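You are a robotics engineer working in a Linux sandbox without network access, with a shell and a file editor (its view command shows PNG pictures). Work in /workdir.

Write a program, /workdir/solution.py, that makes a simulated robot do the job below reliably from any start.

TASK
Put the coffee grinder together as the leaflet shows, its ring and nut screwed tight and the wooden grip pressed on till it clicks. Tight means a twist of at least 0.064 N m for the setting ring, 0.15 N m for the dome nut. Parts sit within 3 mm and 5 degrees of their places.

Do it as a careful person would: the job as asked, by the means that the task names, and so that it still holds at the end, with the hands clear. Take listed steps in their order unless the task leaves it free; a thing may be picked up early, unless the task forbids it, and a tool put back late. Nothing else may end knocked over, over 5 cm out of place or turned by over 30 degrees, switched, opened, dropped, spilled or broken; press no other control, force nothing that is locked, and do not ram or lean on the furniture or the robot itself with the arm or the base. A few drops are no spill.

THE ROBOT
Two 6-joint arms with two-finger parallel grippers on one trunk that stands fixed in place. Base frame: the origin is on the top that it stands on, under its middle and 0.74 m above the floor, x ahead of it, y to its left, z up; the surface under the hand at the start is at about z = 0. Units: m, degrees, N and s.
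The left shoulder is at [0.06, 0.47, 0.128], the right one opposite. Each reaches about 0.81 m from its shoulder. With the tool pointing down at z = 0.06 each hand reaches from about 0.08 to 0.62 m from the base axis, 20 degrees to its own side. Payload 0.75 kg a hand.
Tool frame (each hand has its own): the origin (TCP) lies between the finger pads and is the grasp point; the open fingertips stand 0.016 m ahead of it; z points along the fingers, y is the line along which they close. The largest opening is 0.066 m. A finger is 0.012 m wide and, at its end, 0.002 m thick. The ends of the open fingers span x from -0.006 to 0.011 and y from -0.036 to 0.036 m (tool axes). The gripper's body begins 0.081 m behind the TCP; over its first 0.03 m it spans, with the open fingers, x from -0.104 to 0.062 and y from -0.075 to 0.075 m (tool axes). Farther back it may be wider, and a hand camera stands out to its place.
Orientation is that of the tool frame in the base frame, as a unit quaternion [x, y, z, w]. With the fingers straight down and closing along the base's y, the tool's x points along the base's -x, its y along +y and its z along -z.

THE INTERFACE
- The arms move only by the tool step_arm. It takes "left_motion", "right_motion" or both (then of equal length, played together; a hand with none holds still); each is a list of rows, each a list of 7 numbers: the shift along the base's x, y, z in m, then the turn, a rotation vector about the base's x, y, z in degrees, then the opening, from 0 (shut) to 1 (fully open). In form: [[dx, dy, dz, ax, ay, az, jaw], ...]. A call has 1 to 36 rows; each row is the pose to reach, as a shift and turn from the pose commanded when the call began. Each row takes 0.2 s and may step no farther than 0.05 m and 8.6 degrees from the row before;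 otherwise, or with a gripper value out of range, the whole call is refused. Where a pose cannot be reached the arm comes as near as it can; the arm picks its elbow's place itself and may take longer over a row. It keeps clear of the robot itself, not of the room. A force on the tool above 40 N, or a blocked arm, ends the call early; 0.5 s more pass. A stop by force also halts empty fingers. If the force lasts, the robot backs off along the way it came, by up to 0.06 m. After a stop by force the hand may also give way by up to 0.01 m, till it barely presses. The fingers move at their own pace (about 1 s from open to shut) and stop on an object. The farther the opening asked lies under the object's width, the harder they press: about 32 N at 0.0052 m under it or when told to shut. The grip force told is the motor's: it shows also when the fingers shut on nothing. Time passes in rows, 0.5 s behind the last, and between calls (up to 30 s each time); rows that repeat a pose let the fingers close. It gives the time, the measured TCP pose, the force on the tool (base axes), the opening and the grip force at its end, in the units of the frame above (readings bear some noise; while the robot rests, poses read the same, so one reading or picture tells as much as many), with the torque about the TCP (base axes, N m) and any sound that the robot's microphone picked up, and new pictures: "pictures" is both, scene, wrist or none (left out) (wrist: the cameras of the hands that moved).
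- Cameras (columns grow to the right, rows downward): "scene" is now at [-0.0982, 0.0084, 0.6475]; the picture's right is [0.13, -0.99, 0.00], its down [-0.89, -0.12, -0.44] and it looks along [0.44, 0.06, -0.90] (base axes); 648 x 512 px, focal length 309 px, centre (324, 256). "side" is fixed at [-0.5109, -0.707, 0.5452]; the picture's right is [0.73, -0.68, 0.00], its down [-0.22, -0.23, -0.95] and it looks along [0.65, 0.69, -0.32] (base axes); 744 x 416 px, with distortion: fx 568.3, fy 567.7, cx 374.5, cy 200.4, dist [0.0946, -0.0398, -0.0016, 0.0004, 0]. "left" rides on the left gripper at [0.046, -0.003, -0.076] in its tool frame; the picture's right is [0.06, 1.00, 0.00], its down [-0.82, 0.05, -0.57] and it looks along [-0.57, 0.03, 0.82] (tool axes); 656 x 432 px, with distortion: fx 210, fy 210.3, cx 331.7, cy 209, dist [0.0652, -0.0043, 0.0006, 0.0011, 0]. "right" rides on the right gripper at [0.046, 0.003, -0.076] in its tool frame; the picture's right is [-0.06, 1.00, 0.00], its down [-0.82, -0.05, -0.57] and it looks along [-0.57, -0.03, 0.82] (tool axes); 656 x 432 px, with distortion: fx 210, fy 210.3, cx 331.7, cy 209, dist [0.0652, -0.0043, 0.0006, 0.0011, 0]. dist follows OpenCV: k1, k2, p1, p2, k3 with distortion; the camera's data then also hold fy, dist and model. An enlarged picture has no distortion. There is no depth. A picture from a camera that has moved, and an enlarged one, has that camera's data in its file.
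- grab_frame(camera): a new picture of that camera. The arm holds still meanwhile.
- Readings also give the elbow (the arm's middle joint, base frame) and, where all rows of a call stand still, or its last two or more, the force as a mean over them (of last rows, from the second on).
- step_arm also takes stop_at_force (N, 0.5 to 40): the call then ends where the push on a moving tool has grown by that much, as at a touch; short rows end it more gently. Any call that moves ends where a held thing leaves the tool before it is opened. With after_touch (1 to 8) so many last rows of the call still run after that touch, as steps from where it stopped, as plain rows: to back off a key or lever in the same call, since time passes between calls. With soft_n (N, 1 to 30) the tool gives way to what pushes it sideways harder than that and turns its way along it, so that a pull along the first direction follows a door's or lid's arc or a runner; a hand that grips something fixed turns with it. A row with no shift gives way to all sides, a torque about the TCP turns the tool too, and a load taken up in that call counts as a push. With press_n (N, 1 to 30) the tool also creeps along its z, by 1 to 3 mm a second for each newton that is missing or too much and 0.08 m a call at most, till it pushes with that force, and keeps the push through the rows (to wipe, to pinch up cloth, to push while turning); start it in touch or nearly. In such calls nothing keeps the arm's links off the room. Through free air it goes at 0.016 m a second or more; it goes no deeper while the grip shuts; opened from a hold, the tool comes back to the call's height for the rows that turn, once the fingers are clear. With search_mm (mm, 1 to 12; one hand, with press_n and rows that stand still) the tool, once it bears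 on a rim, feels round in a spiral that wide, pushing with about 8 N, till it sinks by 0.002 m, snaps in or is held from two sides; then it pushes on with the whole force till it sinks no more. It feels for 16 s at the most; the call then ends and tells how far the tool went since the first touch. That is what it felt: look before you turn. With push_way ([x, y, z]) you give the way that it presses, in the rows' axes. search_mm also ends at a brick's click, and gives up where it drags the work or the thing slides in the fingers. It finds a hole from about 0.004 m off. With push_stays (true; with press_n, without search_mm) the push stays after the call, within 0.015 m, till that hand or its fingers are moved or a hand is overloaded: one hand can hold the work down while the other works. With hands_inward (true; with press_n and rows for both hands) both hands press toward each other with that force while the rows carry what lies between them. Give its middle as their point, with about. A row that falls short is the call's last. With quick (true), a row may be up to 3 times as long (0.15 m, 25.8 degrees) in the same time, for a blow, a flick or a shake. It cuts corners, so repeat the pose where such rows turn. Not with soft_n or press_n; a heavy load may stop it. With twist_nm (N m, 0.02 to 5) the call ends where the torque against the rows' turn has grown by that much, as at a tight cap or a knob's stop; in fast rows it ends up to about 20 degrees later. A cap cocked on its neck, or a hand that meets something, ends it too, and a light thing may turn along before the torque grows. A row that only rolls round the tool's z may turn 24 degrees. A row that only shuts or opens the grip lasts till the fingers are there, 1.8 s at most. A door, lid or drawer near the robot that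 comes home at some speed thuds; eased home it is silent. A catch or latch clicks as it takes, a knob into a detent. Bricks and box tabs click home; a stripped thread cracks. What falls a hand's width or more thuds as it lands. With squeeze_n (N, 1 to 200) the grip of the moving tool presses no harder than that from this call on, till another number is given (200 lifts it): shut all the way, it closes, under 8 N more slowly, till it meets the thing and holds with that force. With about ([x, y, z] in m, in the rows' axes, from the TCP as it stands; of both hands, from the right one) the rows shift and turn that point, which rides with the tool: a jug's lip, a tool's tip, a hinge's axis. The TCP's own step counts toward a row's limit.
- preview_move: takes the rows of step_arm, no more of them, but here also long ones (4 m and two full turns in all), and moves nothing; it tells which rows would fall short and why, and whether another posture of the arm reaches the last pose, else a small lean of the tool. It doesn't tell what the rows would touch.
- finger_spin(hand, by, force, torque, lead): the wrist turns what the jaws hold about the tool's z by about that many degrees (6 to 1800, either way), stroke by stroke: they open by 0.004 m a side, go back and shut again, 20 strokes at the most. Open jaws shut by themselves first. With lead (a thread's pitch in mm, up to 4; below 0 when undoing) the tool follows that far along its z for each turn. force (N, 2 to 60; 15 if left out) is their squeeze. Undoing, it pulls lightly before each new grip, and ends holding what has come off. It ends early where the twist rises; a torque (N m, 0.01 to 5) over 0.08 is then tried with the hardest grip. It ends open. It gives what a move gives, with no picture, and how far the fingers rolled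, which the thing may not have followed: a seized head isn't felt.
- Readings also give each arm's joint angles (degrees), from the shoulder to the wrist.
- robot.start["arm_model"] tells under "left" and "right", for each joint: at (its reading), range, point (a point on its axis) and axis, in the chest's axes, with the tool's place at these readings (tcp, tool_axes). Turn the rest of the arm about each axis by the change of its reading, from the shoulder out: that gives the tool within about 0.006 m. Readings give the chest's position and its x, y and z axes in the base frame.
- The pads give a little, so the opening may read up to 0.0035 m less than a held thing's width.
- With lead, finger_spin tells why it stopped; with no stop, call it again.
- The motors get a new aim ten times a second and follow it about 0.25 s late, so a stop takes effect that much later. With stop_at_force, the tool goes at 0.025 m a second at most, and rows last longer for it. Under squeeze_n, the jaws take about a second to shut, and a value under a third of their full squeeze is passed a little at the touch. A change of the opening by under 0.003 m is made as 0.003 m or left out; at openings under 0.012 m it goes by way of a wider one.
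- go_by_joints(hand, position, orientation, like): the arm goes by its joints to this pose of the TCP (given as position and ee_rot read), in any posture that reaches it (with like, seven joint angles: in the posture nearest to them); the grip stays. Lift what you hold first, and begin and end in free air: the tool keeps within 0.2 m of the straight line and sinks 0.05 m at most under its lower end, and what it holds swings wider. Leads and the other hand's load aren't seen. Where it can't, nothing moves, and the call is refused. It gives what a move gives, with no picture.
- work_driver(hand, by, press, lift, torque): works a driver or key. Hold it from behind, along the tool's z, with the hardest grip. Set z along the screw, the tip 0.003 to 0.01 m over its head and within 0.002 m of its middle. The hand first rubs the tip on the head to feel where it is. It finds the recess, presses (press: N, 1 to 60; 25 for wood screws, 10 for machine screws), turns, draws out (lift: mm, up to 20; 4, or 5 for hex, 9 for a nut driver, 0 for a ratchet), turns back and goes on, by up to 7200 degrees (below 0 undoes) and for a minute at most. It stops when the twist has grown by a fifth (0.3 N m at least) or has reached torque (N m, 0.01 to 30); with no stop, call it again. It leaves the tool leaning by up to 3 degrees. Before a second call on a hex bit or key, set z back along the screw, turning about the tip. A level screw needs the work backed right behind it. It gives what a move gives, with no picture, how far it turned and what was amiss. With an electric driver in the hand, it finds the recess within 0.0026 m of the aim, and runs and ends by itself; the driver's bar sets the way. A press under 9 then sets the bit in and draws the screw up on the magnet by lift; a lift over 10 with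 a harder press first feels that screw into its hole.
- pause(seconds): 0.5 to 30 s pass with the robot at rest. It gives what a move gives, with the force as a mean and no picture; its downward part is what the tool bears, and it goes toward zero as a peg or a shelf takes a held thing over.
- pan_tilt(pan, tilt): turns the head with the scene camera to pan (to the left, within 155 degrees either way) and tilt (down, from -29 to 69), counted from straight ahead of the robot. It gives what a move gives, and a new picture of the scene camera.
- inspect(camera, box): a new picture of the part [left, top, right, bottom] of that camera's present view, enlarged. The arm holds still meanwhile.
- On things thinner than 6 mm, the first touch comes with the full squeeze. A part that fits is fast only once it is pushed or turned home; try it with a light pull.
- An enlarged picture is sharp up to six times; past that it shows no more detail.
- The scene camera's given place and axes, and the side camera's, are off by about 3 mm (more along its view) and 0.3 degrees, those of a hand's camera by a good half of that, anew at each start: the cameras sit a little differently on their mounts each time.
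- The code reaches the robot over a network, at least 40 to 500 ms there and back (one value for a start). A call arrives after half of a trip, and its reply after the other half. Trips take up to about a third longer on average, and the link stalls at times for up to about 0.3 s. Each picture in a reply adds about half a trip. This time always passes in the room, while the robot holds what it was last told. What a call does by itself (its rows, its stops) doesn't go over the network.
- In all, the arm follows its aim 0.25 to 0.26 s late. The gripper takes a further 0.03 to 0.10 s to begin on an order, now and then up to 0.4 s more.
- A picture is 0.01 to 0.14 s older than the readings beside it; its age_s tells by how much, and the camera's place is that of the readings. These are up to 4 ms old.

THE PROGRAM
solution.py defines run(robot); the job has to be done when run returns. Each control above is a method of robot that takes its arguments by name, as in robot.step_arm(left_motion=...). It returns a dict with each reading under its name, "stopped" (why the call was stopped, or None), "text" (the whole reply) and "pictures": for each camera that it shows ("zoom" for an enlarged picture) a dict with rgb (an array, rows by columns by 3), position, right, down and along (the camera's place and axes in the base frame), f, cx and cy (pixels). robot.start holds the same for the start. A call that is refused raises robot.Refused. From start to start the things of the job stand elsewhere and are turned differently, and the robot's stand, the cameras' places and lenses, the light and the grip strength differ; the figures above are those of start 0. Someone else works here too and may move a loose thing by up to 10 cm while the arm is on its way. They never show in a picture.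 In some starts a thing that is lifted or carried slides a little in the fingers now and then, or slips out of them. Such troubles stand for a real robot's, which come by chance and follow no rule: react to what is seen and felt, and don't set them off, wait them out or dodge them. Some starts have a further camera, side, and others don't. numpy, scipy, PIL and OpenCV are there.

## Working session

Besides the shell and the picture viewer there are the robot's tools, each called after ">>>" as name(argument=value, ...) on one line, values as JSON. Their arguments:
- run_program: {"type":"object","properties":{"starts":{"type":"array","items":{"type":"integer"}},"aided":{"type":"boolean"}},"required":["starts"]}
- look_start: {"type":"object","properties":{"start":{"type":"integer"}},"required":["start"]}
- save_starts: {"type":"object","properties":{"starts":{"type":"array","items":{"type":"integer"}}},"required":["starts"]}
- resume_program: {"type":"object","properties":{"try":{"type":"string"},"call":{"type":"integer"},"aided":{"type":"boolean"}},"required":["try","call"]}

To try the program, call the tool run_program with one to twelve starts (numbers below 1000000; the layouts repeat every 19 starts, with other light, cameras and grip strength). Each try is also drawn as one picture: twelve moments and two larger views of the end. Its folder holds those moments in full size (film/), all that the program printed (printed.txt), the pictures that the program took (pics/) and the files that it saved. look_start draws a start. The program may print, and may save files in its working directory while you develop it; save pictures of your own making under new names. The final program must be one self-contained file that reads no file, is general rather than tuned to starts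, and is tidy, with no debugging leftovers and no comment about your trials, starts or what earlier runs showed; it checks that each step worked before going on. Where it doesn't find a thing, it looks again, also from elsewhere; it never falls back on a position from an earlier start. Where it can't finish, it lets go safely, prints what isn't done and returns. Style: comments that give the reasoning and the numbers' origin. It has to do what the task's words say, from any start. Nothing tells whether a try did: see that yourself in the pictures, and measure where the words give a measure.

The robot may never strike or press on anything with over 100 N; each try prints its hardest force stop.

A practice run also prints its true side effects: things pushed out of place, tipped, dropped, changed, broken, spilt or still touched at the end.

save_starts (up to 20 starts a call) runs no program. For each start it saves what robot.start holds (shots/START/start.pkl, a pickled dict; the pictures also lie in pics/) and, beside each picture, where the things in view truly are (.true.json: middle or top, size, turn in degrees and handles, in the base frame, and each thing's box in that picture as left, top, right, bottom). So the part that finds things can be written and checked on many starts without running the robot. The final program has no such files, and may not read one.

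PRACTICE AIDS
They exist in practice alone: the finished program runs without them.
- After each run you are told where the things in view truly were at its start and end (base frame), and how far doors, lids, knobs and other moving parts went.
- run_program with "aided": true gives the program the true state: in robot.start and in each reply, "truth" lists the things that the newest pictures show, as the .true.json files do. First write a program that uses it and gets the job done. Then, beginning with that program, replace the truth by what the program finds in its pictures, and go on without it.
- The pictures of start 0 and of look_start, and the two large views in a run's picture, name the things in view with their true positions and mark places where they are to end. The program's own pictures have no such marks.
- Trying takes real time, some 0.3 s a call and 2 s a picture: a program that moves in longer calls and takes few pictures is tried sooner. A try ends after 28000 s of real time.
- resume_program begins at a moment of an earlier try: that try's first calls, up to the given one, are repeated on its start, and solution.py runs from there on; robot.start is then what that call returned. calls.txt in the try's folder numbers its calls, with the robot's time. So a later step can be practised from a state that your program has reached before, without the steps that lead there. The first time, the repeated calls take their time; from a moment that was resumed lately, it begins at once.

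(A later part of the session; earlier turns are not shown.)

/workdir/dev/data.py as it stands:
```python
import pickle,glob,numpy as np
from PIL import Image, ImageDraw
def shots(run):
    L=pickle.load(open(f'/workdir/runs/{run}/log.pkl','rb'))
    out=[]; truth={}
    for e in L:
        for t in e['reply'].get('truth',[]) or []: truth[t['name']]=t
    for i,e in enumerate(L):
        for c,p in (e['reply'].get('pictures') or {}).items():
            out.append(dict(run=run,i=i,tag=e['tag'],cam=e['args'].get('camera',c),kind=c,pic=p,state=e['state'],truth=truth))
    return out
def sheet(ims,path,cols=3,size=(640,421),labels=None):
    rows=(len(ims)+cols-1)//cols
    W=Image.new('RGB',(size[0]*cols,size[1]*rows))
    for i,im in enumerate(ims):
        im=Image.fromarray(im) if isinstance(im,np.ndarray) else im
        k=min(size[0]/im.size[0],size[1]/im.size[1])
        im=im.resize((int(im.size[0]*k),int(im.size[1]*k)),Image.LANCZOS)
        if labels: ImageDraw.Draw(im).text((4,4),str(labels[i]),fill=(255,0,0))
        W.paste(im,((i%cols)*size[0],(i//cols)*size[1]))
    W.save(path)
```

```bash
cd /workdir/dev; cat src/78_room* src/80_steps*
```

```text
# ---------------------------------------------------------------------------------------------
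# The work place. Both hands have to reach the grinder, and the drawer needs a free run.
# ---------------------------------------------------------------------------------------------

def drawer_at(cell, out, up=0.0):
    """The drawer's pose when it stands out by so much. Shut, its front lies on the body's wall."""
    return cell.frame_of(BODY) @ pose((0, -0.0184 - out, DRAWER.seat + up))


def drawer_run(cell):
    return {'in': [drawer_at(cell, 0.047), drawer_at(cell, 0.12, -0.008), drawer_at(cell, 0.12, 0.03)]}


def slide(start, end, count):
    step = gap(start, end)
    return [nudged(start, step * share) for share in np.linspace(0, 1, count)]


def in_the_way(things, start, end, margin):
    """The things that the body would sweep between two poses, that would stand in the drawer's run,
    or that would be too near the grinder to be taken later."""
    owners, rods = things
    sweep = []
    for frame in slide(start, end, 10):
        flat = np.abs((rods[:, :2] - frame[:2, 3]) @ frame[:2, :2]) - 0.06
        sweep.append(norm(np.maximum(flat, 0), axis=1) + np.minimum(flat.max(axis=1), 0) - rods[:, 3])
    swept = np.min(sweep, axis=0) < np.minimum(0.012, sweep[0] - MM)
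    flat = (rods[:, :2] - end[:2, 3]) @ end[:2, :2]
    run = norm(np.maximum(np.abs(flat - (0, -0.12)) - (0.042, 0.062), 0), axis=1) - rods[:, 3] < margin
    near = norm(flat, axis=1) - rods[:, 3] < KEEP_OUT + margin
    return (set(owners[swept]) | set(owners[run & (rods[:, 2] > 0.009)]) - {DRAWER}
            | set(owners[near]) - {DRAWER, BURR, BOARD, None})


def best_drag(cell, end, without):
    """The cost, the arm and the grasp on the body's rim for sliding it to a pose."""
    path, options = slide(cell.frame_of(BODY), end, 7), [(np.inf, None, None)]
    for arm, side, facing, lean in itertools.product(cell.arms, (1, -1), BODY.facings, rad([0, 15, -15])):
        grasp = hand_at(BODY.hold * (1, side, 1), facing, lean)
        frames = [each @ grasp for each in path]
        if all(arm.reaches(each) for each in frames) and np.abs(np.diff([arm.joints_for(each) for each in frames], axis=0)).max() < 1:
            frames += [shifted(frames[0], UP * 0.05), shifted(frames[-1], UP * 0.04)]
            options.append((burden(cell, arm, frames, BODY.width + SPARE, (BODY, *without)) + abs(lean) * 3, arm, grasp))
    return min(options, key=lambda option: option[0])


def work_places(cell):
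    """Poses for the body, each with a rough cost and the parts that would have to make way, the cheapest first."""
    start, things = cell.frame_of(BODY), footprints(cell)
    del things[BODY]
    things = np.concatenate([[thing] * len(rods) for thing, rods in things.items()]), np.concatenate(list(things.values()))
    ends = [pose((x, y, start[2, 3]), rz(yaw_of(start) + turn)) for x in np.arange(0.215, 0.36, 0.02)
            for y in np.arange(-0.11, 0.2, 0.02) for turn in rad(np.arange(-160, 181, 20))]
    options = []
    for end in [start] + ends:
        margin = 0 if end is start else 0.006  # a drag ends a little off
        near, far = sorted(norm((end[:3, 3] - arm.shoulder)[:2]) + margin for arm in cell.arms)
        if near < 0.505 and far < 0.7 and end[0, 3] > 0.195:  # the nearer hand has to stand upright over the nut
            blockers = in_the_way(things, start, end, margin)
            if not blockers & {None, BOARD, LEAFLET, SHAFT, WASHER}:
                step = gap(start, end)
                cost = 1.5 * (end is not start) + norm(step[:3]) / 0.15 + abs(step[5]) / 2 + 2 * len(blockers)
                options.append((cost + max(near - 0.48, 0) / 0.03 + max(far - 0.58, 0) / 0.03, end, blockers))
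    return sorted(options, key=lambda option: option[0])


def plan_work_place(cell):
    """The pose for the body that makes the least work. Gives it, the parts that have to make way,
    and the arm and grasp to drag the body (no arm if it may stay)."""
    start, least, best, tried = cell.frame_of(BODY), np.inf, None, 0
    for cost, end, blockers in work_places(cell):
        if cost + 0.7 >= least or (best and tried > 25):
            break
        with cell.supposing(BODY, end):
            run = drawer_run(cell)['in']
            cost += min(lean / 2 + burden(cell, arm, [each @ grasp for each in run], WIDEST, (DRAWER, *blockers))
                        for (lean, grasp), arm in itertools.product(grasps(DRAWER), cell.arms))
        drag = (0, None, None) if np.allclose(end, start) or cost >= least else best_drag(cell, end, blockers)
        if cost + drag[0] < least:
            tried += 1
            with cell.supposing(BODY, end):
                cost += drag[0] + 2 * (DRAWER not in blockers and not best_way(cell, DRAWER, drawer_run(cell), blockers))
                if cost < least and best_way(cell, SHAFT, {yaw: [end @ pose(UP * up, rz(yaw)) for up in (0.054, 0.12)] for yaw in SHAFT.yaws}, blockers):
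                    least, best = cost, (end, blockers, *drag[1:])
    if not best:
        raise Trouble('there is no room for the work')
    return best


def drag_body(cell, arm, grasp, end):
    """Slides the body by its rim, since it is too heavy to lift. It may turn in the fingers, so it
    is looked at after each leg."""
    close_on(cell, arm, BODY, grasp)
    step = gap(cell.frame_of(BODY), end)
    for frame in slide(cell.frame_of(BODY), end, int(max(norm(step[:3]) / 0.06, abs(step[5]) / rad(40))) + 2)[1:]:
        arm.line(frame @ inv(cell.belief.values[BODY]), speed=0.05, free=False)
        if not see_load(cell, arm) or norm(gap(cell.frame_of(BODY), frame) * [1, 1, 1, 0, 0, 0.06]) > 0.025:
            break
    else:
        # Friction holds it back by some millimetres, so the last aim lies as far beyond.
        lag = gap(cell.frame_of(BODY), end) * [1, 1, 0, 0, 0, 1]
        arm.line(nudged(end, lag) @ inv(cell.belief.values[BODY]), speed=0.05, free=False)
    arm.line(arm.tool(), free=False)
    let_go(cell, arm, None, BODY.height + 0.035)
    frame = cell.frame_of(BODY)
    cell.note(BODY, pose(frame[:3, 3] * [1, 1, 0], rz(yaw_of(frame))), spread([4, 4, 0.3], [0.1, 0.1, 4]))
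    if not cell.look(arm, BODY, least=0.6):
        cell.lose(BODY)
        raise Trouble('the body is not where it was slid to')


def make_room(cell):
    for _ in range(12):
        end, blockers, arm, grasp = plan_work_place(cell)
        if blockers:
            kept_clear = slide(cell.frame_of(BODY), end, 6) + [end @ pose((0, -0.1, 0))]
            move_aside(cell, min(blockers, key=PARTS.index), kept_clear)
        elif arm:
            drag_body(cell, arm, grasp, end)
        else:
            return
    raise Trouble('the body does not come to its work place')
# ---------------------------------------------------------------------------------------------
# The steps of the leaflet
# ---------------------------------------------------------------------------------------------

TAIL = 0.085  # from the crank's hub to its pin
# Where a part's aim lies at each try (mm, and degrees for a keyed part). The first two trust the pictures.
DITHER = [(0, 0, 0), (0, 0, 1), (1.2, 0, -1), (-0.6, 1, 2), (-0.6, -1, -2), (0, 0, 0)]


def see_body(cell, arm):
    if not cell.look(arm, BODY) and not cell.look(None, BODY):
        cell.lose(BODY)
        raise Trouble('the body is not where it was')


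def put_drawer_in(cell):
    make_room(cell)
    arm, _ = fetch(cell, DRAWER, drawer_run(cell))

    def aim(out, up=0.0, aside=0.0):
        return drawer_at(cell, out, up + 0.5 * MM) @ pose((aside, 0, 0)) @ inv(cell.belief.values[DRAWER])

    def standing_out():
        return -(inv(drawer_at(cell, 0)) @ cell.frame_of(DRAWER) @ (*DRAWER.hold, 1) - (*DRAWER.hold, 1))[1]

    # The drawer's back is over the body's base plate from 98 mm out, and meets the opening at 86 mm.
    arm.travel(aim(0.105, 0.03))
    see_load(cell, arm)
    see_body(cell, arm)
    arm.line(aim(0.092, 0.008), speed=0.05)
    for aside, _, _ in DITHER:
        see_load(cell, arm)
        arm.line(aim(0.091, aside=aside * MM), speed=0.03, free=False)
        arm.settle(aim(0.091, aside=aside * MM), 0.6 * MM, apply(cell.belief.values[DRAWER], (0, 0.056, 0)), 0.8 * MM)
        for out in (0.085, 0.079, 0.07, 0.058, 0.047):
            arm.line(aim(out, aside=aside * MM), speed=0.03, free=False)
            if standing_out() > out + 3.5 * MM:
                break
        if standing_out() < 0.06:
            break
        arm.line(aim(0.093, 0.003), speed=0.03, free=False)
        cell.belief.loosen(BODY, spread([1.5, 1.5, 0], [0, 0, 1.5]))
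        see_body(cell, arm)
    else:
        raise Trouble('the drawer does not go into its opening')
    grasp, out = inv(cell.belief.values[DRAWER]), standing_out()
    cell.hand_over(DRAWER, BODY, spread([0.7, 2, 2], [3, 0.5, 1]))
    arm.grip(WIDEST)
    arm.line(shifted(arm.tool(), UP * 0.035 - cell.frame_of(BODY)[:3, 1] * 0.03), speed=0.06)
    shut_drawer(cell, arm, grasp, out)


def shut_drawer(cell, arm, grasp, out):
    """Pushes on the knob with the fingertips nearly shut."""
    pusher = shifted(grasp, (0, -0.0565 - 0.006, 0.02) - apply(grasp, GRIP_POINT))
    arm.grip(0.005)
    arm.line(drawer_at(cell, out + 0.01, 0.03) @ pusher)
    arm.line(drawer_at(cell, out + 0.01) @ pusher, speed=0.06)
    for out in (0.025, 0.01, *np.arange(0.002, -0.012, -0.003)):
        arm.line(drawer_at(cell, out) @ pusher, speed=0.04, free=False)
        if out < 0 and arm.miss(drawer_at(cell, out) @ pusher) @ cell.frame_of(BODY)[:3, 1] < -3.5 * MM:
            break
    arm.line(drawer_at(cell, 0.012) @ pusher)
    arm.opening = WIDEST
    arm.line(drawer_at(cell, 0.04, 0.035) @ pusher)
    cell.belief.loosen(BODY, spread([1, 3, 0], [0, 0, 1.5], cell.frame_of(BODY)))
    cell.belief.put(DRAWER, inv(cell.frame_of(BODY)) @ drawer_at(cell, 0), spread([0.6, 1, 0.3], 0.4))
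    see_body(cell, arm)
    cell.look(arm, DRAWER)


def seat_of(cell, part, yaw, up=0.0):
    """A part's pose on its way down to its seat. Up high it is centred on the shaft's tip, since the
    shaft may lean till the hopper holds it; lower down on the body's axis."""
    if part is GRIP:
        return pose(apply(cell.frame_of(CRANK), (TAIL, 0, 0.008)) + UP * up, rz(yaw))
    body = cell.frame_of(BODY)
    place = apply(body, (0, 0, part.seat + up))
    if SHAFT in cell.mounted():
        tip = apply(cell.frame_of(SHAFT), (0, 0, SHAFT.height))
        place[:2] += (tip - place)[:2] * np.clip((part.seat + up - HOPPER.seat) / 0.06, 0, 1)
    return pose(place, rz(yaw_of(cell.frame_of(SHAFT) if part is CRANK else body) + yaw))


def put_on(cell, part, marks, yaws=None, free=0.0, floor=-4 * MM, within=3 * MM):
    """Takes a part and lowers it onto its seat. The marks are the parts by which it is aimed; it
    comes down by the height called free below the grinder's top before it can meet anything.
    Gives the arm, which still holds it."""
    clear = grinder_top(cell) - seat_of(cell, part, 0)[2, 3]
    goals = {yaw: [seat_of(cell, part, yaw, up) for up in (0, clear + 0.018)] for yaw in (part.yaws if yaws is None else yaws)}
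    arm, yaw = fetch(cell, part, goals)
    dither = np.zeros(3)

    def aim(up):
        turn = dither[2] * {CRANK: rad(9), BURR: rad(1.5), HOPPER: rad(1)}.get(part, 0)
        return shifted(seat_of(cell, part, yaw + turn, up), dither * [MM, MM, 0]) @ inv(cell.belief.values[part])

    # It first stops short of the axis, where the camera sees past the part.
    hover = shifted(aim(clear + 0.016), -0.02 * aim(0)[:3, 0] * [1, 1, 0])
    arm.travel(hover if arm.reaches(hover) else aim(clear + 0.016))
    up = clear - free + 0.004
    for attempt, dither in enumerate(np.array(DITHER)):
        if not see_load(cell, arm):
            raise Trouble(f'the {part} has turned in the fingers')
        see_body(cell, arm)
        for mark in marks:
            cell.look(arm, mark)
        if not attempt and free:
            arm.line(aim(clear + 0.008))
        arm.line(aim(up), speed=0.05, free=not attempt)
        arm.settle(aim(up), 0.7 * MM, cell.belief.values[part][:3, 3], tries=4)
        lower(cell, arm, aim, floor)
        see_load(cell, arm)
        up = (cell.frame_of(part) - seat_of(cell, part, yaw))[2, 3]
        if up < within:
            return arm
        up += 0.006
        arm.line(aim(up), speed=0.03, free=False)
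        cell.belief.loosen(BODY, spread([0.5, 0.5, 0], [0, 0, 0.5]))
        if SHAFT in cell.mounted():
            cell.belief.loosen(SHAFT, spread(0, [0.3, 0.3, 10] if HOPPER in cell.mounted() else [1.5, 1.5, 10]))
    arm.line(aim(clear + 0.012), speed=0.05, free=False)
    raise Trouble(f'the {part} does not go down onto its seat')


def leave_on(cell, arm, shift=0.6, lean=0.6):
    """Lets a part go on its seat, which centres it to within so many mm and degrees, and sees that it stays."""
    part = arm.load
    let_go(cell, arm, BODY, max(grinder_top(cell), cell.frame_of(part)[2, 3] + part.height) + 0.012)
    cell.belief.put(part, pose(UP * part.seat, rz(yaw_of(cell.belief.values[part]))), spread([shift, shift, 0.7], [lean, lean, 3]))
    if not cell.look(arm, part, least=0.35) and not cell.look(None, part, least=0.35):
        cell.doubted(part)


def put_burr_in(cell):
    leave_on(cell, put_on(cell, BURR, [], free=0.009))


def put_shaft_in(cell):
    leave_on(cell, put_on(cell, SHAFT, [BURR], free=0.019), lean=1.5)


def put_spring_on(cell):
    leave_on(cell, put_on(cell, SPRING, [SHAFT]), shift=1, lean=1.5)


def put_hopper_on(cell):
    leave_on(cell, put_on(cell, HOPPER, [SHAFT], free=0.03), shift=0.4, lean=0.3)
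    cell.belief.put(SHAFT, pose(UP * SHAFT.seat, rz(yaw_of(cell.belief.values[SHAFT]))), spread(0.4, [0.25, 0.25, 15]))


def put_ring_on(cell):
    leave_on(cell, put_on(cell, RING, [SHAFT]))


def put_washer_on(cell):
    leave_on(cell, put_on(cell, WASHER, [SHAFT]))


def put_spacer_on(cell):
    leave_on(cell, put_on(cell, SPACER, [SHAFT]))


def put_crank_on(cell):
    """Of the square's four ways it takes one in which the other hand can hold the crank for the nut."""
    cell.belief.loosen(SHAFT, spread(0, [0, 0, 30]))
    arm = nearest_arm(cell)
    make_way(cell, arm)
    arm.travel(on_axis(arm, apply(cell.frame_of(SHAFT), (0, 0, SHAFT.height + 0.012)), 0) @ pose((-0.025, 0, 0)), WIDEST)
    cell.look(arm, SHAFT)
    yaws = [yaw for yaw in SHAFT.yaws if best_hold(cell, seat_of(cell, CRANK, yaw))]
    arm = put_on(cell, CRANK, [SHAFT], yaws or SHAFT.yaws, floor=-1 * MM)
    let_go(cell, arm, BODY, grinder_top(cell) + 0.02)
    see_crank(cell, arm)


def see_crank(cell, arm):
    """A loose crank may swing round with the shaft, and droop by 13 degrees at its tail."""
    yaw = yaw_of(cell.belief.values[CRANK])
    scores = []
    for droop in rad([0, 6, 12]):
        cell.belief.put(CRANK, pose(UP * CRANK.seat, rz(yaw) @ ry(droop)), spread([0.7, 0.7, 1], [2, 2.5, 8], rz(yaw)))
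        if cell.look(arm, CRANK, least=0.5):
            return
    cell.doubted(CRANK)


def put_nut_on(cell):
    leave_on(cell, put_on(cell, NUT, [SHAFT]), lean=1.5)


# Screwing

STROKE = rad(140)  # the last joint rolls this far to either side


def nearest_arm(cell):
    return min(cell.arms, key=lambda arm: norm(arm.shoulder - cell.frame_of(BODY)[:3, 3]))


def on_axis(arm, point, roll):
    """The tool pointing down with its tips at a point and its last joint at the given angle. The axis
    of that joint passes a millimetre beside the point, so that the part lies well on the pads."""
    frame = pose(point + UP * GRIP_POINT[2], ry(np.pi))
    return frame @ pose(axes=rz(roll - arm.side * arm.joints_for(frame)[5])) @ pose((-MM, 0, 0))


def wind(arm, tight):
    """One clockwise stroke. Tells whether the twist has come to the tight one."""
    while arm.roll() < STROKE - rad(8):
        if arm.turn(STROKE - arm.roll(), twist_nm=0.08):
            break
        # That stop also comes by chance, so the twist is felt in small steps.
        twists = []
        while arm.roll() < STROKE + rad(15) and (len(twists) < 4 or max(twists[-3:]) > 0.08):
            arm.turn(rad(3))
            twists.append(arm.twist())
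            if len(twists) > 1 and min(twists[-2:]) > tight:
                return True
    return False


def screw_down(cell, arm, part, home, tight, squeeze):
    """Turns a part down its thread, stroke by stroke, till it is tight at the height called home."""
    def aim(up, roll=-STROKE):
        return on_axis(arm, apply(cell.frame_of(part), part.hold + UP * up), roll)

    arm.travel(aim(grinder_top(cell) + 0.012 - cell.frame_of(part)[2, 3]), part.width + LOOSE)
    cell.look(arm, part)
    for _ in range(14):
        arm.line(aim(0), speed=0.05)
        arm.settle(aim(0), MM, (0, 0, GRIP_POINT[2]), MM, tries=4)
        arm.grip(0, squeeze)
        arm.send([shifted(arm.command, -UP * 3 * MM)])  # the thread draws the part down by a millimetre a stroke
        is_tight = wind(arm, tight)
        arm.grip(part.width + LOOSE)
        arm.resume()
        arm.follow(arm.between([arm.joints(), arm.joints_for(aim(MM, arm.roll() if is_tight else -STROKE))]))
        cell.belief.loosen(part, spread([0.2, 0.2, 1], [0.5, 0.5, 0]))
        cell.look(arm, part, least=0.35)
        if is_tight and cell.belief.values[part][2, 3] < home + 2 * MM:
            cell.belief.put(part, pose(UP * home), spread([0.5, 0.5, 0.4], 0.4))
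            return
        if is_tight:
            arm.follow(arm.between([arm.joints(), arm.joints_for(aim(MM))]))
    raise Trouble(f'the {part} does not come tight')


def rise(cell, arm):
    arm.line(shifted(arm.tool(), UP * (grinder_top(cell) + 0.015 - apply(arm.tool(), GRIP_POINT)[2])), speed=0.07)


def tighten_ring(cell):
    arm = nearest_arm(cell)
    make_way(cell, arm)
    screw_down(cell, arm, RING, 0.1392, tight=0.14, squeeze=18)
    rise(cell, arm)


def best_hold(cell, crank):
    """How one hand can hold the crank's tail from the side while the other turns the nut over it.
    Gives both arms and the holding tool's pose on the crank, or None."""
    options = []
    for turner, holder in itertools.permutations(cell.arms):
        rolls = [on_axis(turner, apply(cell.frame_of(BODY), UP * NUT.seat), roll) for roll in np.linspace(-STROKE, STROKE, 9)]
        cost = burden(cell, turner, [rolls[4], shifted(rolls[4], UP * 0.03)], NUT.width + LOOSE, PARTS)
        swept = np.concatenate([turner.balls(turner.joints_for(each), NUT.width + LOOSE)[-40:] for each in rolls])
        for lean, skew in itertools.product(rad([-70, 70, -60, -80]), rad([0, 15, -15, 30, -30])):
            hold = backed(hand_at(np.array([TAIL, 0, 0.004]), np.pi * (lean > 0) + skew, lean), -0.004)
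            frames = [crank @ hold, shifted(crank @ hold, -UP * 0.02), backed(crank @ hold, 0.04)]
            total = cost + burden(cell, holder, frames, 0.04, (CRANK,)) + abs(skew)
            if total < np.inf:
                balls = holder.balls(holder.joints_for(frames[0]), 0.022)
                apart = np.min(norm(balls[:, None, :3] - swept[:, :3], axis=2) - balls[:, 3:] - swept[:, 3])
                options += [(total + max(0.03 - apart, 0) * 100, turner, holder, hold)] * bool(apart > 0.008)
    return min(options, key=lambda option: option[0])[1:] if options else None


def level_crank(cell):
    return pose(apply(cell.frame_of(BODY), UP * CRANK.seat), rz(yaw_of(cell.frame_of(CRANK))))


def tighten_nut(cell):
    """The shaft turns freely, so the other hand holds the crank, level, against the twist."""
    way = best_hold(cell, level_crank(cell))
    if not way:
        raise Trouble('no hand can hold the crank')
    turner, holder, hold = way

    def at_tail():
        return shifted(level_crank(cell) @ hold, apply(cell.frame_of(CRANK), (TAIL, 0, 0.004)) - apply(level_crank(cell), (TAIL, 0, 0.004)))

    make_way(cell, holder)
    holder.travel(backed(at_tail(), 0.04), 0.04)
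    see_crank(cell, holder)
    holder.line(at_tail(), speed=0.05)
    holder.settle(at_tail(), 2 * MM)
    holder.grip(0, 15)
    if not 0.016 < holder.width() < 0.025:
        raise Trouble('the fingers missed the crank')
    goal = level_crank(cell) @ hold
    holder.line(goal, speed=0.04, free=False)
    holder.line(shifted(goal, -UP * holder.miss(goal)[2]), speed=0.04, free=False)
    cell.belief.put(CRANK, inv(cell.frame_of(BODY)) @ level_crank(cell), spread(0.7, [1, 2, 2]))
    screw_down(cell, turner, NUT, 0.1773, tight=0.23, squeeze=200)
    rise(cell, turner)
    holder.grip(0.04)
    holder.line(backed(holder.tool(), 0.04), speed=0.06)
    holder.park()


STEPS = [('drawer in', put_drawer_in), ('ring burr in', put_burr_in), ('shaft in', put_shaft_in), ('spring on', put_spring_on),
         ('hopper on', put_hopper_on), ('setting ring on', put_ring_on), ('setting ring tight', tighten_ring), ('washer on', put_washer_on),
         ('spacer on', put_spacer_on), ('crank on', put_crank_on), ('dome nut on', put_nut_on), ('dome nut tight', tighten_nut)]
```

```bash
cd /workdir/dev; cat src/90_run* hooks.py y1.py build.py lg.sh sh.py
```

```text
# ---------------------------------------------------------------------------------------------
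# The whole job
# ---------------------------------------------------------------------------------------------

def calibrate(cell, arm):
    """Looks at the nearest big thing from three sides, which tells the errors of the wrist's joints."""
    thing = min((BODY, BOARD), key=lambda part: norm(cell.frame_of(part)[:3, 3] - arm.shoulder) - 0.2 * (part is BODY))
    place = cell.frame_of(thing)[:3, 3]
    heading = bearing(place - arm.shoulder)
    for facing, lean in rad([(0, 25), (90, 0), (-90, 0)]):
        frames = [hand_at(place - rz(heading) @ (back, 0, 0) + UP * 0.17, heading + facing, lean) for back in np.arange(0, 0.2, 0.02)]
        frames = [frame for frame in frames if burden(cell, arm, [frame, shifted(frame, -UP * 0.02)], WIDEST) < 1]
        if frames:
            arm.travel(frames[0], WIDEST)
            if not cell.look(arm, thing, least=0.65):
                cell.lose(thing)
                raise Trouble(f'the {thing} is not where it was')


def prepare(cell):
    for arm in cell.arms:
        make_way(cell, arm)
        calibrate(cell, arm)


def free_hands(cell):
    """After trouble: puts down what the hands hold, and takes them out of the way."""
    for arm in cell.arms:
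        arm.resume()
        if arm.load and arm.load is not BODY:
            part = arm.load
            frames = (pose(spot, rz(yaw)) for spot in free_spots(cell, part) for yaw in np.arange(0, 6, 0.5))
            back = inv(cell.belief.values[part])
            set_down(cell, arm, next(frame for frame in frames if burden(
                cell, arm, [shifted(frame, UP * up) @ back for up in (0.003, 0.03)], part.width + LOOSE) < 1))
        elif arm.width() < WIDEST - 0.004:
            if arm.load:
                cell.hand_over(BODY, None, spread(3, 3))
            arm.grip(arm.width() + LOOSE)
            arm.line(backed(arm.tool(), 0.03), speed=0.06)
    make_way(cell)


def attempt(cell, step):
    """Does a step, sorting things out and beginning it anew after trouble."""
    troubled = False
    for tries_left in range(5, -1, -1):
        try:
            if troubled:
                free_hands(cell)
                find_lost(cell)
            return step(cell)
        except Trouble as trouble:
            print(f'Trouble: {trouble}.')
            troubled = True
            if not tries_left:
                raise


def run(robot):
    cell, left_to_do = Cell(robot), list(STEPS)
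    try:
        for arm in cell.arms:
            cell.learn_mount(arm)
        attempt(cell, survey)
        attempt(cell, prepare)
        while left_to_do:
            attempt(cell, left_to_do[0][1])
            del left_to_do[0]
        make_way(cell)
        print('The grinder is put together.')
    except (Trouble, robot.Refused):
        with contextlib.suppress(Trouble, robot.Refused):
            free_hands(cell)
        print('Not done:', ', '.join(name for name, _ in left_to_do))
# ---- development hooks ----
import pickle, time, os, base64, zlib, traceback
np.set_printoptions(precision=2, suppress=True, linewidth=200)
DEV = dict(n=0, log=[], truth={}, calls=0, cell=None, t0=time.time())
def log(*a):
    c = DEV['cell']
    DEV['log'].append(f"[{DEV['calls']}|{c.readings['t'] if c else 0:.0f}] " + ' '.join(str(x) for x in a))
    with open('log.txt', 'a') as f: f.write(DEV['log'][-1] + '\n')
_call = Cell.call
def call(self, name, **k):
    DEV['cell'] = self
    r = _call(self, name, **k); DEV['calls'] += 1
    for t in r.get('truth') or []: DEV['truth'][t['name']] = dict(t, at=DEV['calls'])
    extra = [l for l in r['text'].split('\n') if not l.startswith(('t:', 'left_', 'right_', 'chest', 'head pan', 'left joints allow', 'right joints allow', 'truth')) and 'times; it has' not in l and 'stops so far' not in l and l.strip()]
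    if name in ('grab_frame', 'pan_tilt'): extra = []
    if extra or r.get('stopped'): log('  >>', name, r.get('stopped'), ' | '.join(l for l in extra if l != r.get('stopped'))[:400])
    return r
Cell.call = call
def overlay(self, tag=''):
    arm, pic, part, frame, expected, others, score, surprise, aside = self.last_fit
    im = pic.rgb.copy()
    for fr, col in ((expected, (255, 255, 0)), (frame, (255, 0, 255))):
        o = Outline(pic, part.shape, fr, others, step=5 if col[1] else 3, most=3000)
        if len(o.points):
            for u, v in np.round(o.project(fr)[1]).astype(int): im[v, u] = col
    DEV['n'] += 1; name = f"f{DEV['calls']:04d}_{DEV['n'] % 10}_{arm.name[0] if arm else 's'}_{part.name.split()[-1]}.jpg"
    cv2.imwrite(name, im[..., ::-1], [1, 92])
    with open('fits.pkl', 'ab') as f: pickle.dump(dict(name=name, part=part.name, jpg=cv2.imencode('.jpg', pic.rgb, [1, 96])[1].tobytes(), f=pic.f, centre=pic.centre, frame=frame, score=score, held=bool(arm) and self.carriers.get(part) is arm, width=arm.width() if arm else 0,
        others=[(next((p.name for p in PARTS + [BOARD] if p.shape is sh), 'fingers'), fr) for sh, fr in others]), f)
    g = gap(expected, frame)
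    log(f"  fit {arm.name if arm else 'scene'} {part.name} {score:.2f} chi {surprise:.0f} sd {aside * 1000:.1f} d {(g[:3] * 1000).round(1)} {deg(g[3:]).round(1)} {name}")
_fit = Cell.fit
def fit(self, *a, **k):
    s = _fit(self, *a, **k); overlay(self); return s
Cell.fit = fit
_lm = Cell.learn_mount
def learn_mount(self, arm): _lm(self, arm); overlay(self)
Cell.learn_mount = learn_mount
def true_frame(part):
    t = DEV['truth'][part.name]; T = pose(t['centre'], rz(rad(t['yaw'])))
    T[:3, 3] -= T[:3, :3] @ (part.shape.middle * [1, 1, 0]); T[2, 3] = t['foot_top_z'][0]
    return T
def tell(cell, *parts):
    for p in parts:
        f = cell.frame_of(p); t = DEV['truth'].get(p.name)
        s = f"{p.name}: believed {(f[:3, 3] * 1000).round(1)} yaw {deg(yaw_of(f)):.1f} lean {deg(lean_of(f)):.1f}"
        if t: s += f" | true({t['at']}) {(true_frame(p)[:3, 3] * 1000).round(1)} yaw {t['yaw']} tilt {t['tilt']} top {t['foot_top_z'][1]}"
        log(s)
def snap(cell, name, arm=None, part=None, margin=0.01):
    pic = cell.picture(arm) if part is None else cell.picture(arm, apply(cell.frame_of(part), part.hull), margin)
    if pic is not None: cv2.imwrite(f"s{DEV['calls']:04d}_{name}.jpg", pic.rgb[..., ::-1], [1, 92])
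THINGS = lambda: {p.name: p for p in PARTS + [BOARD, LEAFLET]}
class Pk(pickle.Pickler):
    def persistent_id(self, o):
        if isinstance(o, Part) and o.name in THINGS(): return o.name
        if o is DEV['cell'].robot: return 'robot'
        if isinstance(o, type) and o.__name__ in globals() and globals()[o.__name__] is o and o.__module__ == Cell.__module__: return 'class ' + o.__name__
def checkpoint(cell, name, extra=None):
    keep = cell.readings; cell.readings = {k: v for k, v in keep.items() if k not in ('pictures', 'arm_model')}; cell.last_fit = None
    with open(f'ck_{name}.pkl', 'wb') as f: Pk(f).dump((cell, DEV['calls'], DEV['truth'], extra))
    cell.readings = keep; log('checkpoint', name, 'real', round(time.time() - DEV['t0']))
def restore(robot, blob):
    import io
    class Un(pickle.Unpickler):
        def persistent_load(self, i): return robot if i == 'robot' else globals()[i[6:]] if i.startswith('class ') else THINGS()[i]
    cell, DEV['calls'], DEV['truth'], extra = Un(io.BytesIO(zlib.decompress(base64.b64decode(blob)))).load()
    DEV['cell'] = cell
    return cell, extra
def true_note(cell, p):
    t = DEV['truth'][p.name]
    if t['tilt'] > 25: log('FALLEN', t); raise RuntimeError('fallen part')
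    cell.note(p, true_frame(p), spread([0.5, 0.5, 0.3], [0.1, 0.1, 0.5]) if t['tilt'] < 1 else spread([1, 1, 3], [5, 5, 1]))
def aided_survey(cell):
    make_way(cell)
    cell.head = Picture(cell.call('pan_tilt', pan=14, tilt=58)['pictures']['scene']).pose
    for p in PARTS + [BOARD, LEAFLET]:
        if p.name in DEV['truth']: true_note(cell, p)
    cl = []
    for n, t in DEV['truth'].items():
        if n not in THINGS() and 'size' in t:
            h = np.abs(rz(rad(t['yaw']))) @ t['size'] / 2 + 0.01; cl.append(np.r_[t['centre'], h, 0])
    cell.clutter = np.array(cl).reshape(-1, 7)
    cell.look(None, BODY)
def aided_find(cell):
    cell.call('grab_frame', camera='scene')
    for p in PARTS + [BOARD]:
        if p not in cell.carriers or cell.carriers[p] is None and norm(true_frame(p)[:2, 3] - cell.frame_of(p)[:2, 3]) > 0.01: log('found', p, DEV['truth'][p.name]); true_note(cell, p)
def doubted(self, part): log('DOUBTED', part)
Cell.doubted = doubted
def traced(name, after=None, before=None):
    f = globals()[name]
    def g(*a, **k):
        log('--', name, *[x for x in a if isinstance(x, (Part, Arm))])
        if before: before(*a, **k)
        try: r = f(*a, **k)
        except Trouble as t:
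            if not hasattr(t, 'told'): t.told = 1; log('TROUBLE', t)
            raise
        if after: after(r, *a, **k)
        return r
    globals()[name] = g
def brief(f): return f"{(f[:3, 3] * 1000).round(0)} yaw {deg(yaw_of(f)):.0f}"
def tool_text(f): return f"lean {deg(np.arctan2(-f[2, 0], -f[2, 2])):.0f} facing {deg(bearing(f[:3, 1])) - 90:.0f}"
traced('close_on', before=lambda cell, arm, part, grasp: log('   grasp', tool_text(cell.frame_of(part) @ grasp)), after=lambda r, cell, arm, part, grasp: tell(cell, part))
traced('move_aside'); traced('set_down'); traced('free_hands'); traced('shut_drawer'); traced('screw_down')
traced('drag_body', after=lambda r, cell, *a: tell(cell, BODY))
traced('plan_work_place', after=lambda r, cell: log('   plan', brief(cell.frame_of(BODY)), '->', brief(r[0]), r[1], r[2]))
traced('lower', after=lambda r, cell, arm, *a, **k: log('   lowered to', round(r * 1000, 1)))
traced('put_on', after=lambda r, cell, part, *a, **k: tell(cell, part))
traced('see_crank', after=lambda r, cell, arm: tell(cell, CRANK))
traced('wind', after=lambda r, arm, tight: log('   tight' if r else '   not tight', round(deg(arm.roll()))))
_turn = Arm.turn
def turn(self, angle, **k):
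    r = _turn(self, angle, **k); log(f"  turn {deg(angle):.0f} -> {deg(self.roll()):.1f} lag {deg(self.side * (self.solve(self.command)[5] - self.joints()[5])):.2f} T {self.twist():.2f} F {self.cell.readings[self.name + '_contact_force']} at {(apply(self.tool(), (0, 0, 0.0145)) * 1000).round(1)} w {self.width() * 1000:.1f} {self.cell.readings[self.name + '_grip_force']}")
    return r
Arm.turn = turn
def dev_main(robot, last=None):
    if BLOB: cell, done = restore(robot, BLOB)
    else:
        cell, done = Cell(robot), 0; DEV['cell'] = cell
        for t in robot.start.get('truth') or []: DEV['truth'][t['name']] = dict(t, at=0)
        for arm in cell.arms: cell.learn_mount(arm)
    for k, (name, step) in enumerate([('survey', survey), ('prepare', prepare)] + STEPS):
        if k < done: continue
        log('=====', name); attempt(cell, step)
        if k == 1: calib(cell)
        if k > 1: tell(cell, *cell.mounted()[-1:])
        checkpoint(cell, '%02d' % (k + 1), k + 1)
        if name == last: break
    return cell
def calib(cell):
    for a in cell.arms:
        v = cell.belief.values; sd = np.sqrt(np.diag(cell.belief.expect(lambda x: a.tool(None, x))[1]))
        log(a.name, 'dq', deg(v[a.name + ' joints']), 'base', v[a.name + ' base'][:3, 3] * 1000, 'cam', gap(a.mount, v[a.name + ' camera'])[:3] * 1000, 'sd', sd[:3] * 1000, deg(sd[3:]), 'trim', deg(a.trim).ravel())
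_follow = Arm.follow
def follow(self, path, *a, **k):
    r = _follow(self, path, *a, **k); g = gap(self.links(path[-1])[1], self.reading())
    log(f"  move {self.name[0]} n={len(path)} at {(apply(self.tool(), GRIP_POINT) * 1000).round(1)} miss {(g[:3] * 1000).round(1)} {deg(g[3:]).round(1)} F {self.cell.readings[self.name + '_contact_force']} w {self.width() * 1000:.1f}")
    return r
Arm.follow = follow
def guarded(main):
    def run(robot):
        try: main(robot)
        except Exception: log(traceback.format_exc()[-900:]); print(DEV['log'][-1])
        print('calls', DEV['calls'], 'real', round(time.time() - DEV['t0']))
    return run
survey, find_lost = aided_survey, aided_find
run = guarded(dev_main)
import sys,glob,base64,zlib
# build.py [experiment.py] [checkpoint.pkl]   |  build.py final
src='\n\n'.join(open(f).read().strip('\n')+'\n' for f in sorted(glob.glob('/workdir/dev/src/*.py')))
if sys.argv[1]!='final':
    src+='\n\n'+open('/workdir/dev/hooks.py').read()
    if len(sys.argv)>2: src+='\nBLOB = %r\n'%base64.b64encode(zlib.compress(open(sys.argv[2],'rb').read()))
    else: src+='\nBLOB = None\n'
    src+='\n'+open(sys.argv[1]).read()
compile(src,'solution.py','exec'); open('/workdir/solution.py','w').write(src); print(src.count('\n'),'lines')
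#!/bin/bash
# lg.sh run_start from [to]  : log without the moves
sed -n "/$2/,/${3:-NEVERMATCH}/p" /workdir/runs/$1/log.txt | grep -v ' move [lr] ' | sed 's/ f0[0-9_a-z]*\.jpg//; s/  */ /g' | cut -c1-${W:-170}
import sys,glob
from PIL import Image
from data import sheet
# sh.py run pattern...  -> pics/a.png
run=glob.glob('/workdir/runs/'+sys.argv[1]+'*')[0]; F=[]
for p in sys.argv[2:]: F+=sorted(glob.glob(run+'/'+p+'*.jpg'),key=lambda f:f.split('/')[-1][1:])
cols=3 if len(F)<=6 else 4; size=(600,410) if cols==3 else (460,310)
sheet([Image.open(f) for f in F],'/workdir/pics/a.png',min(cols,len(F)),size,[f.split('/')[-1] for f in F])
```

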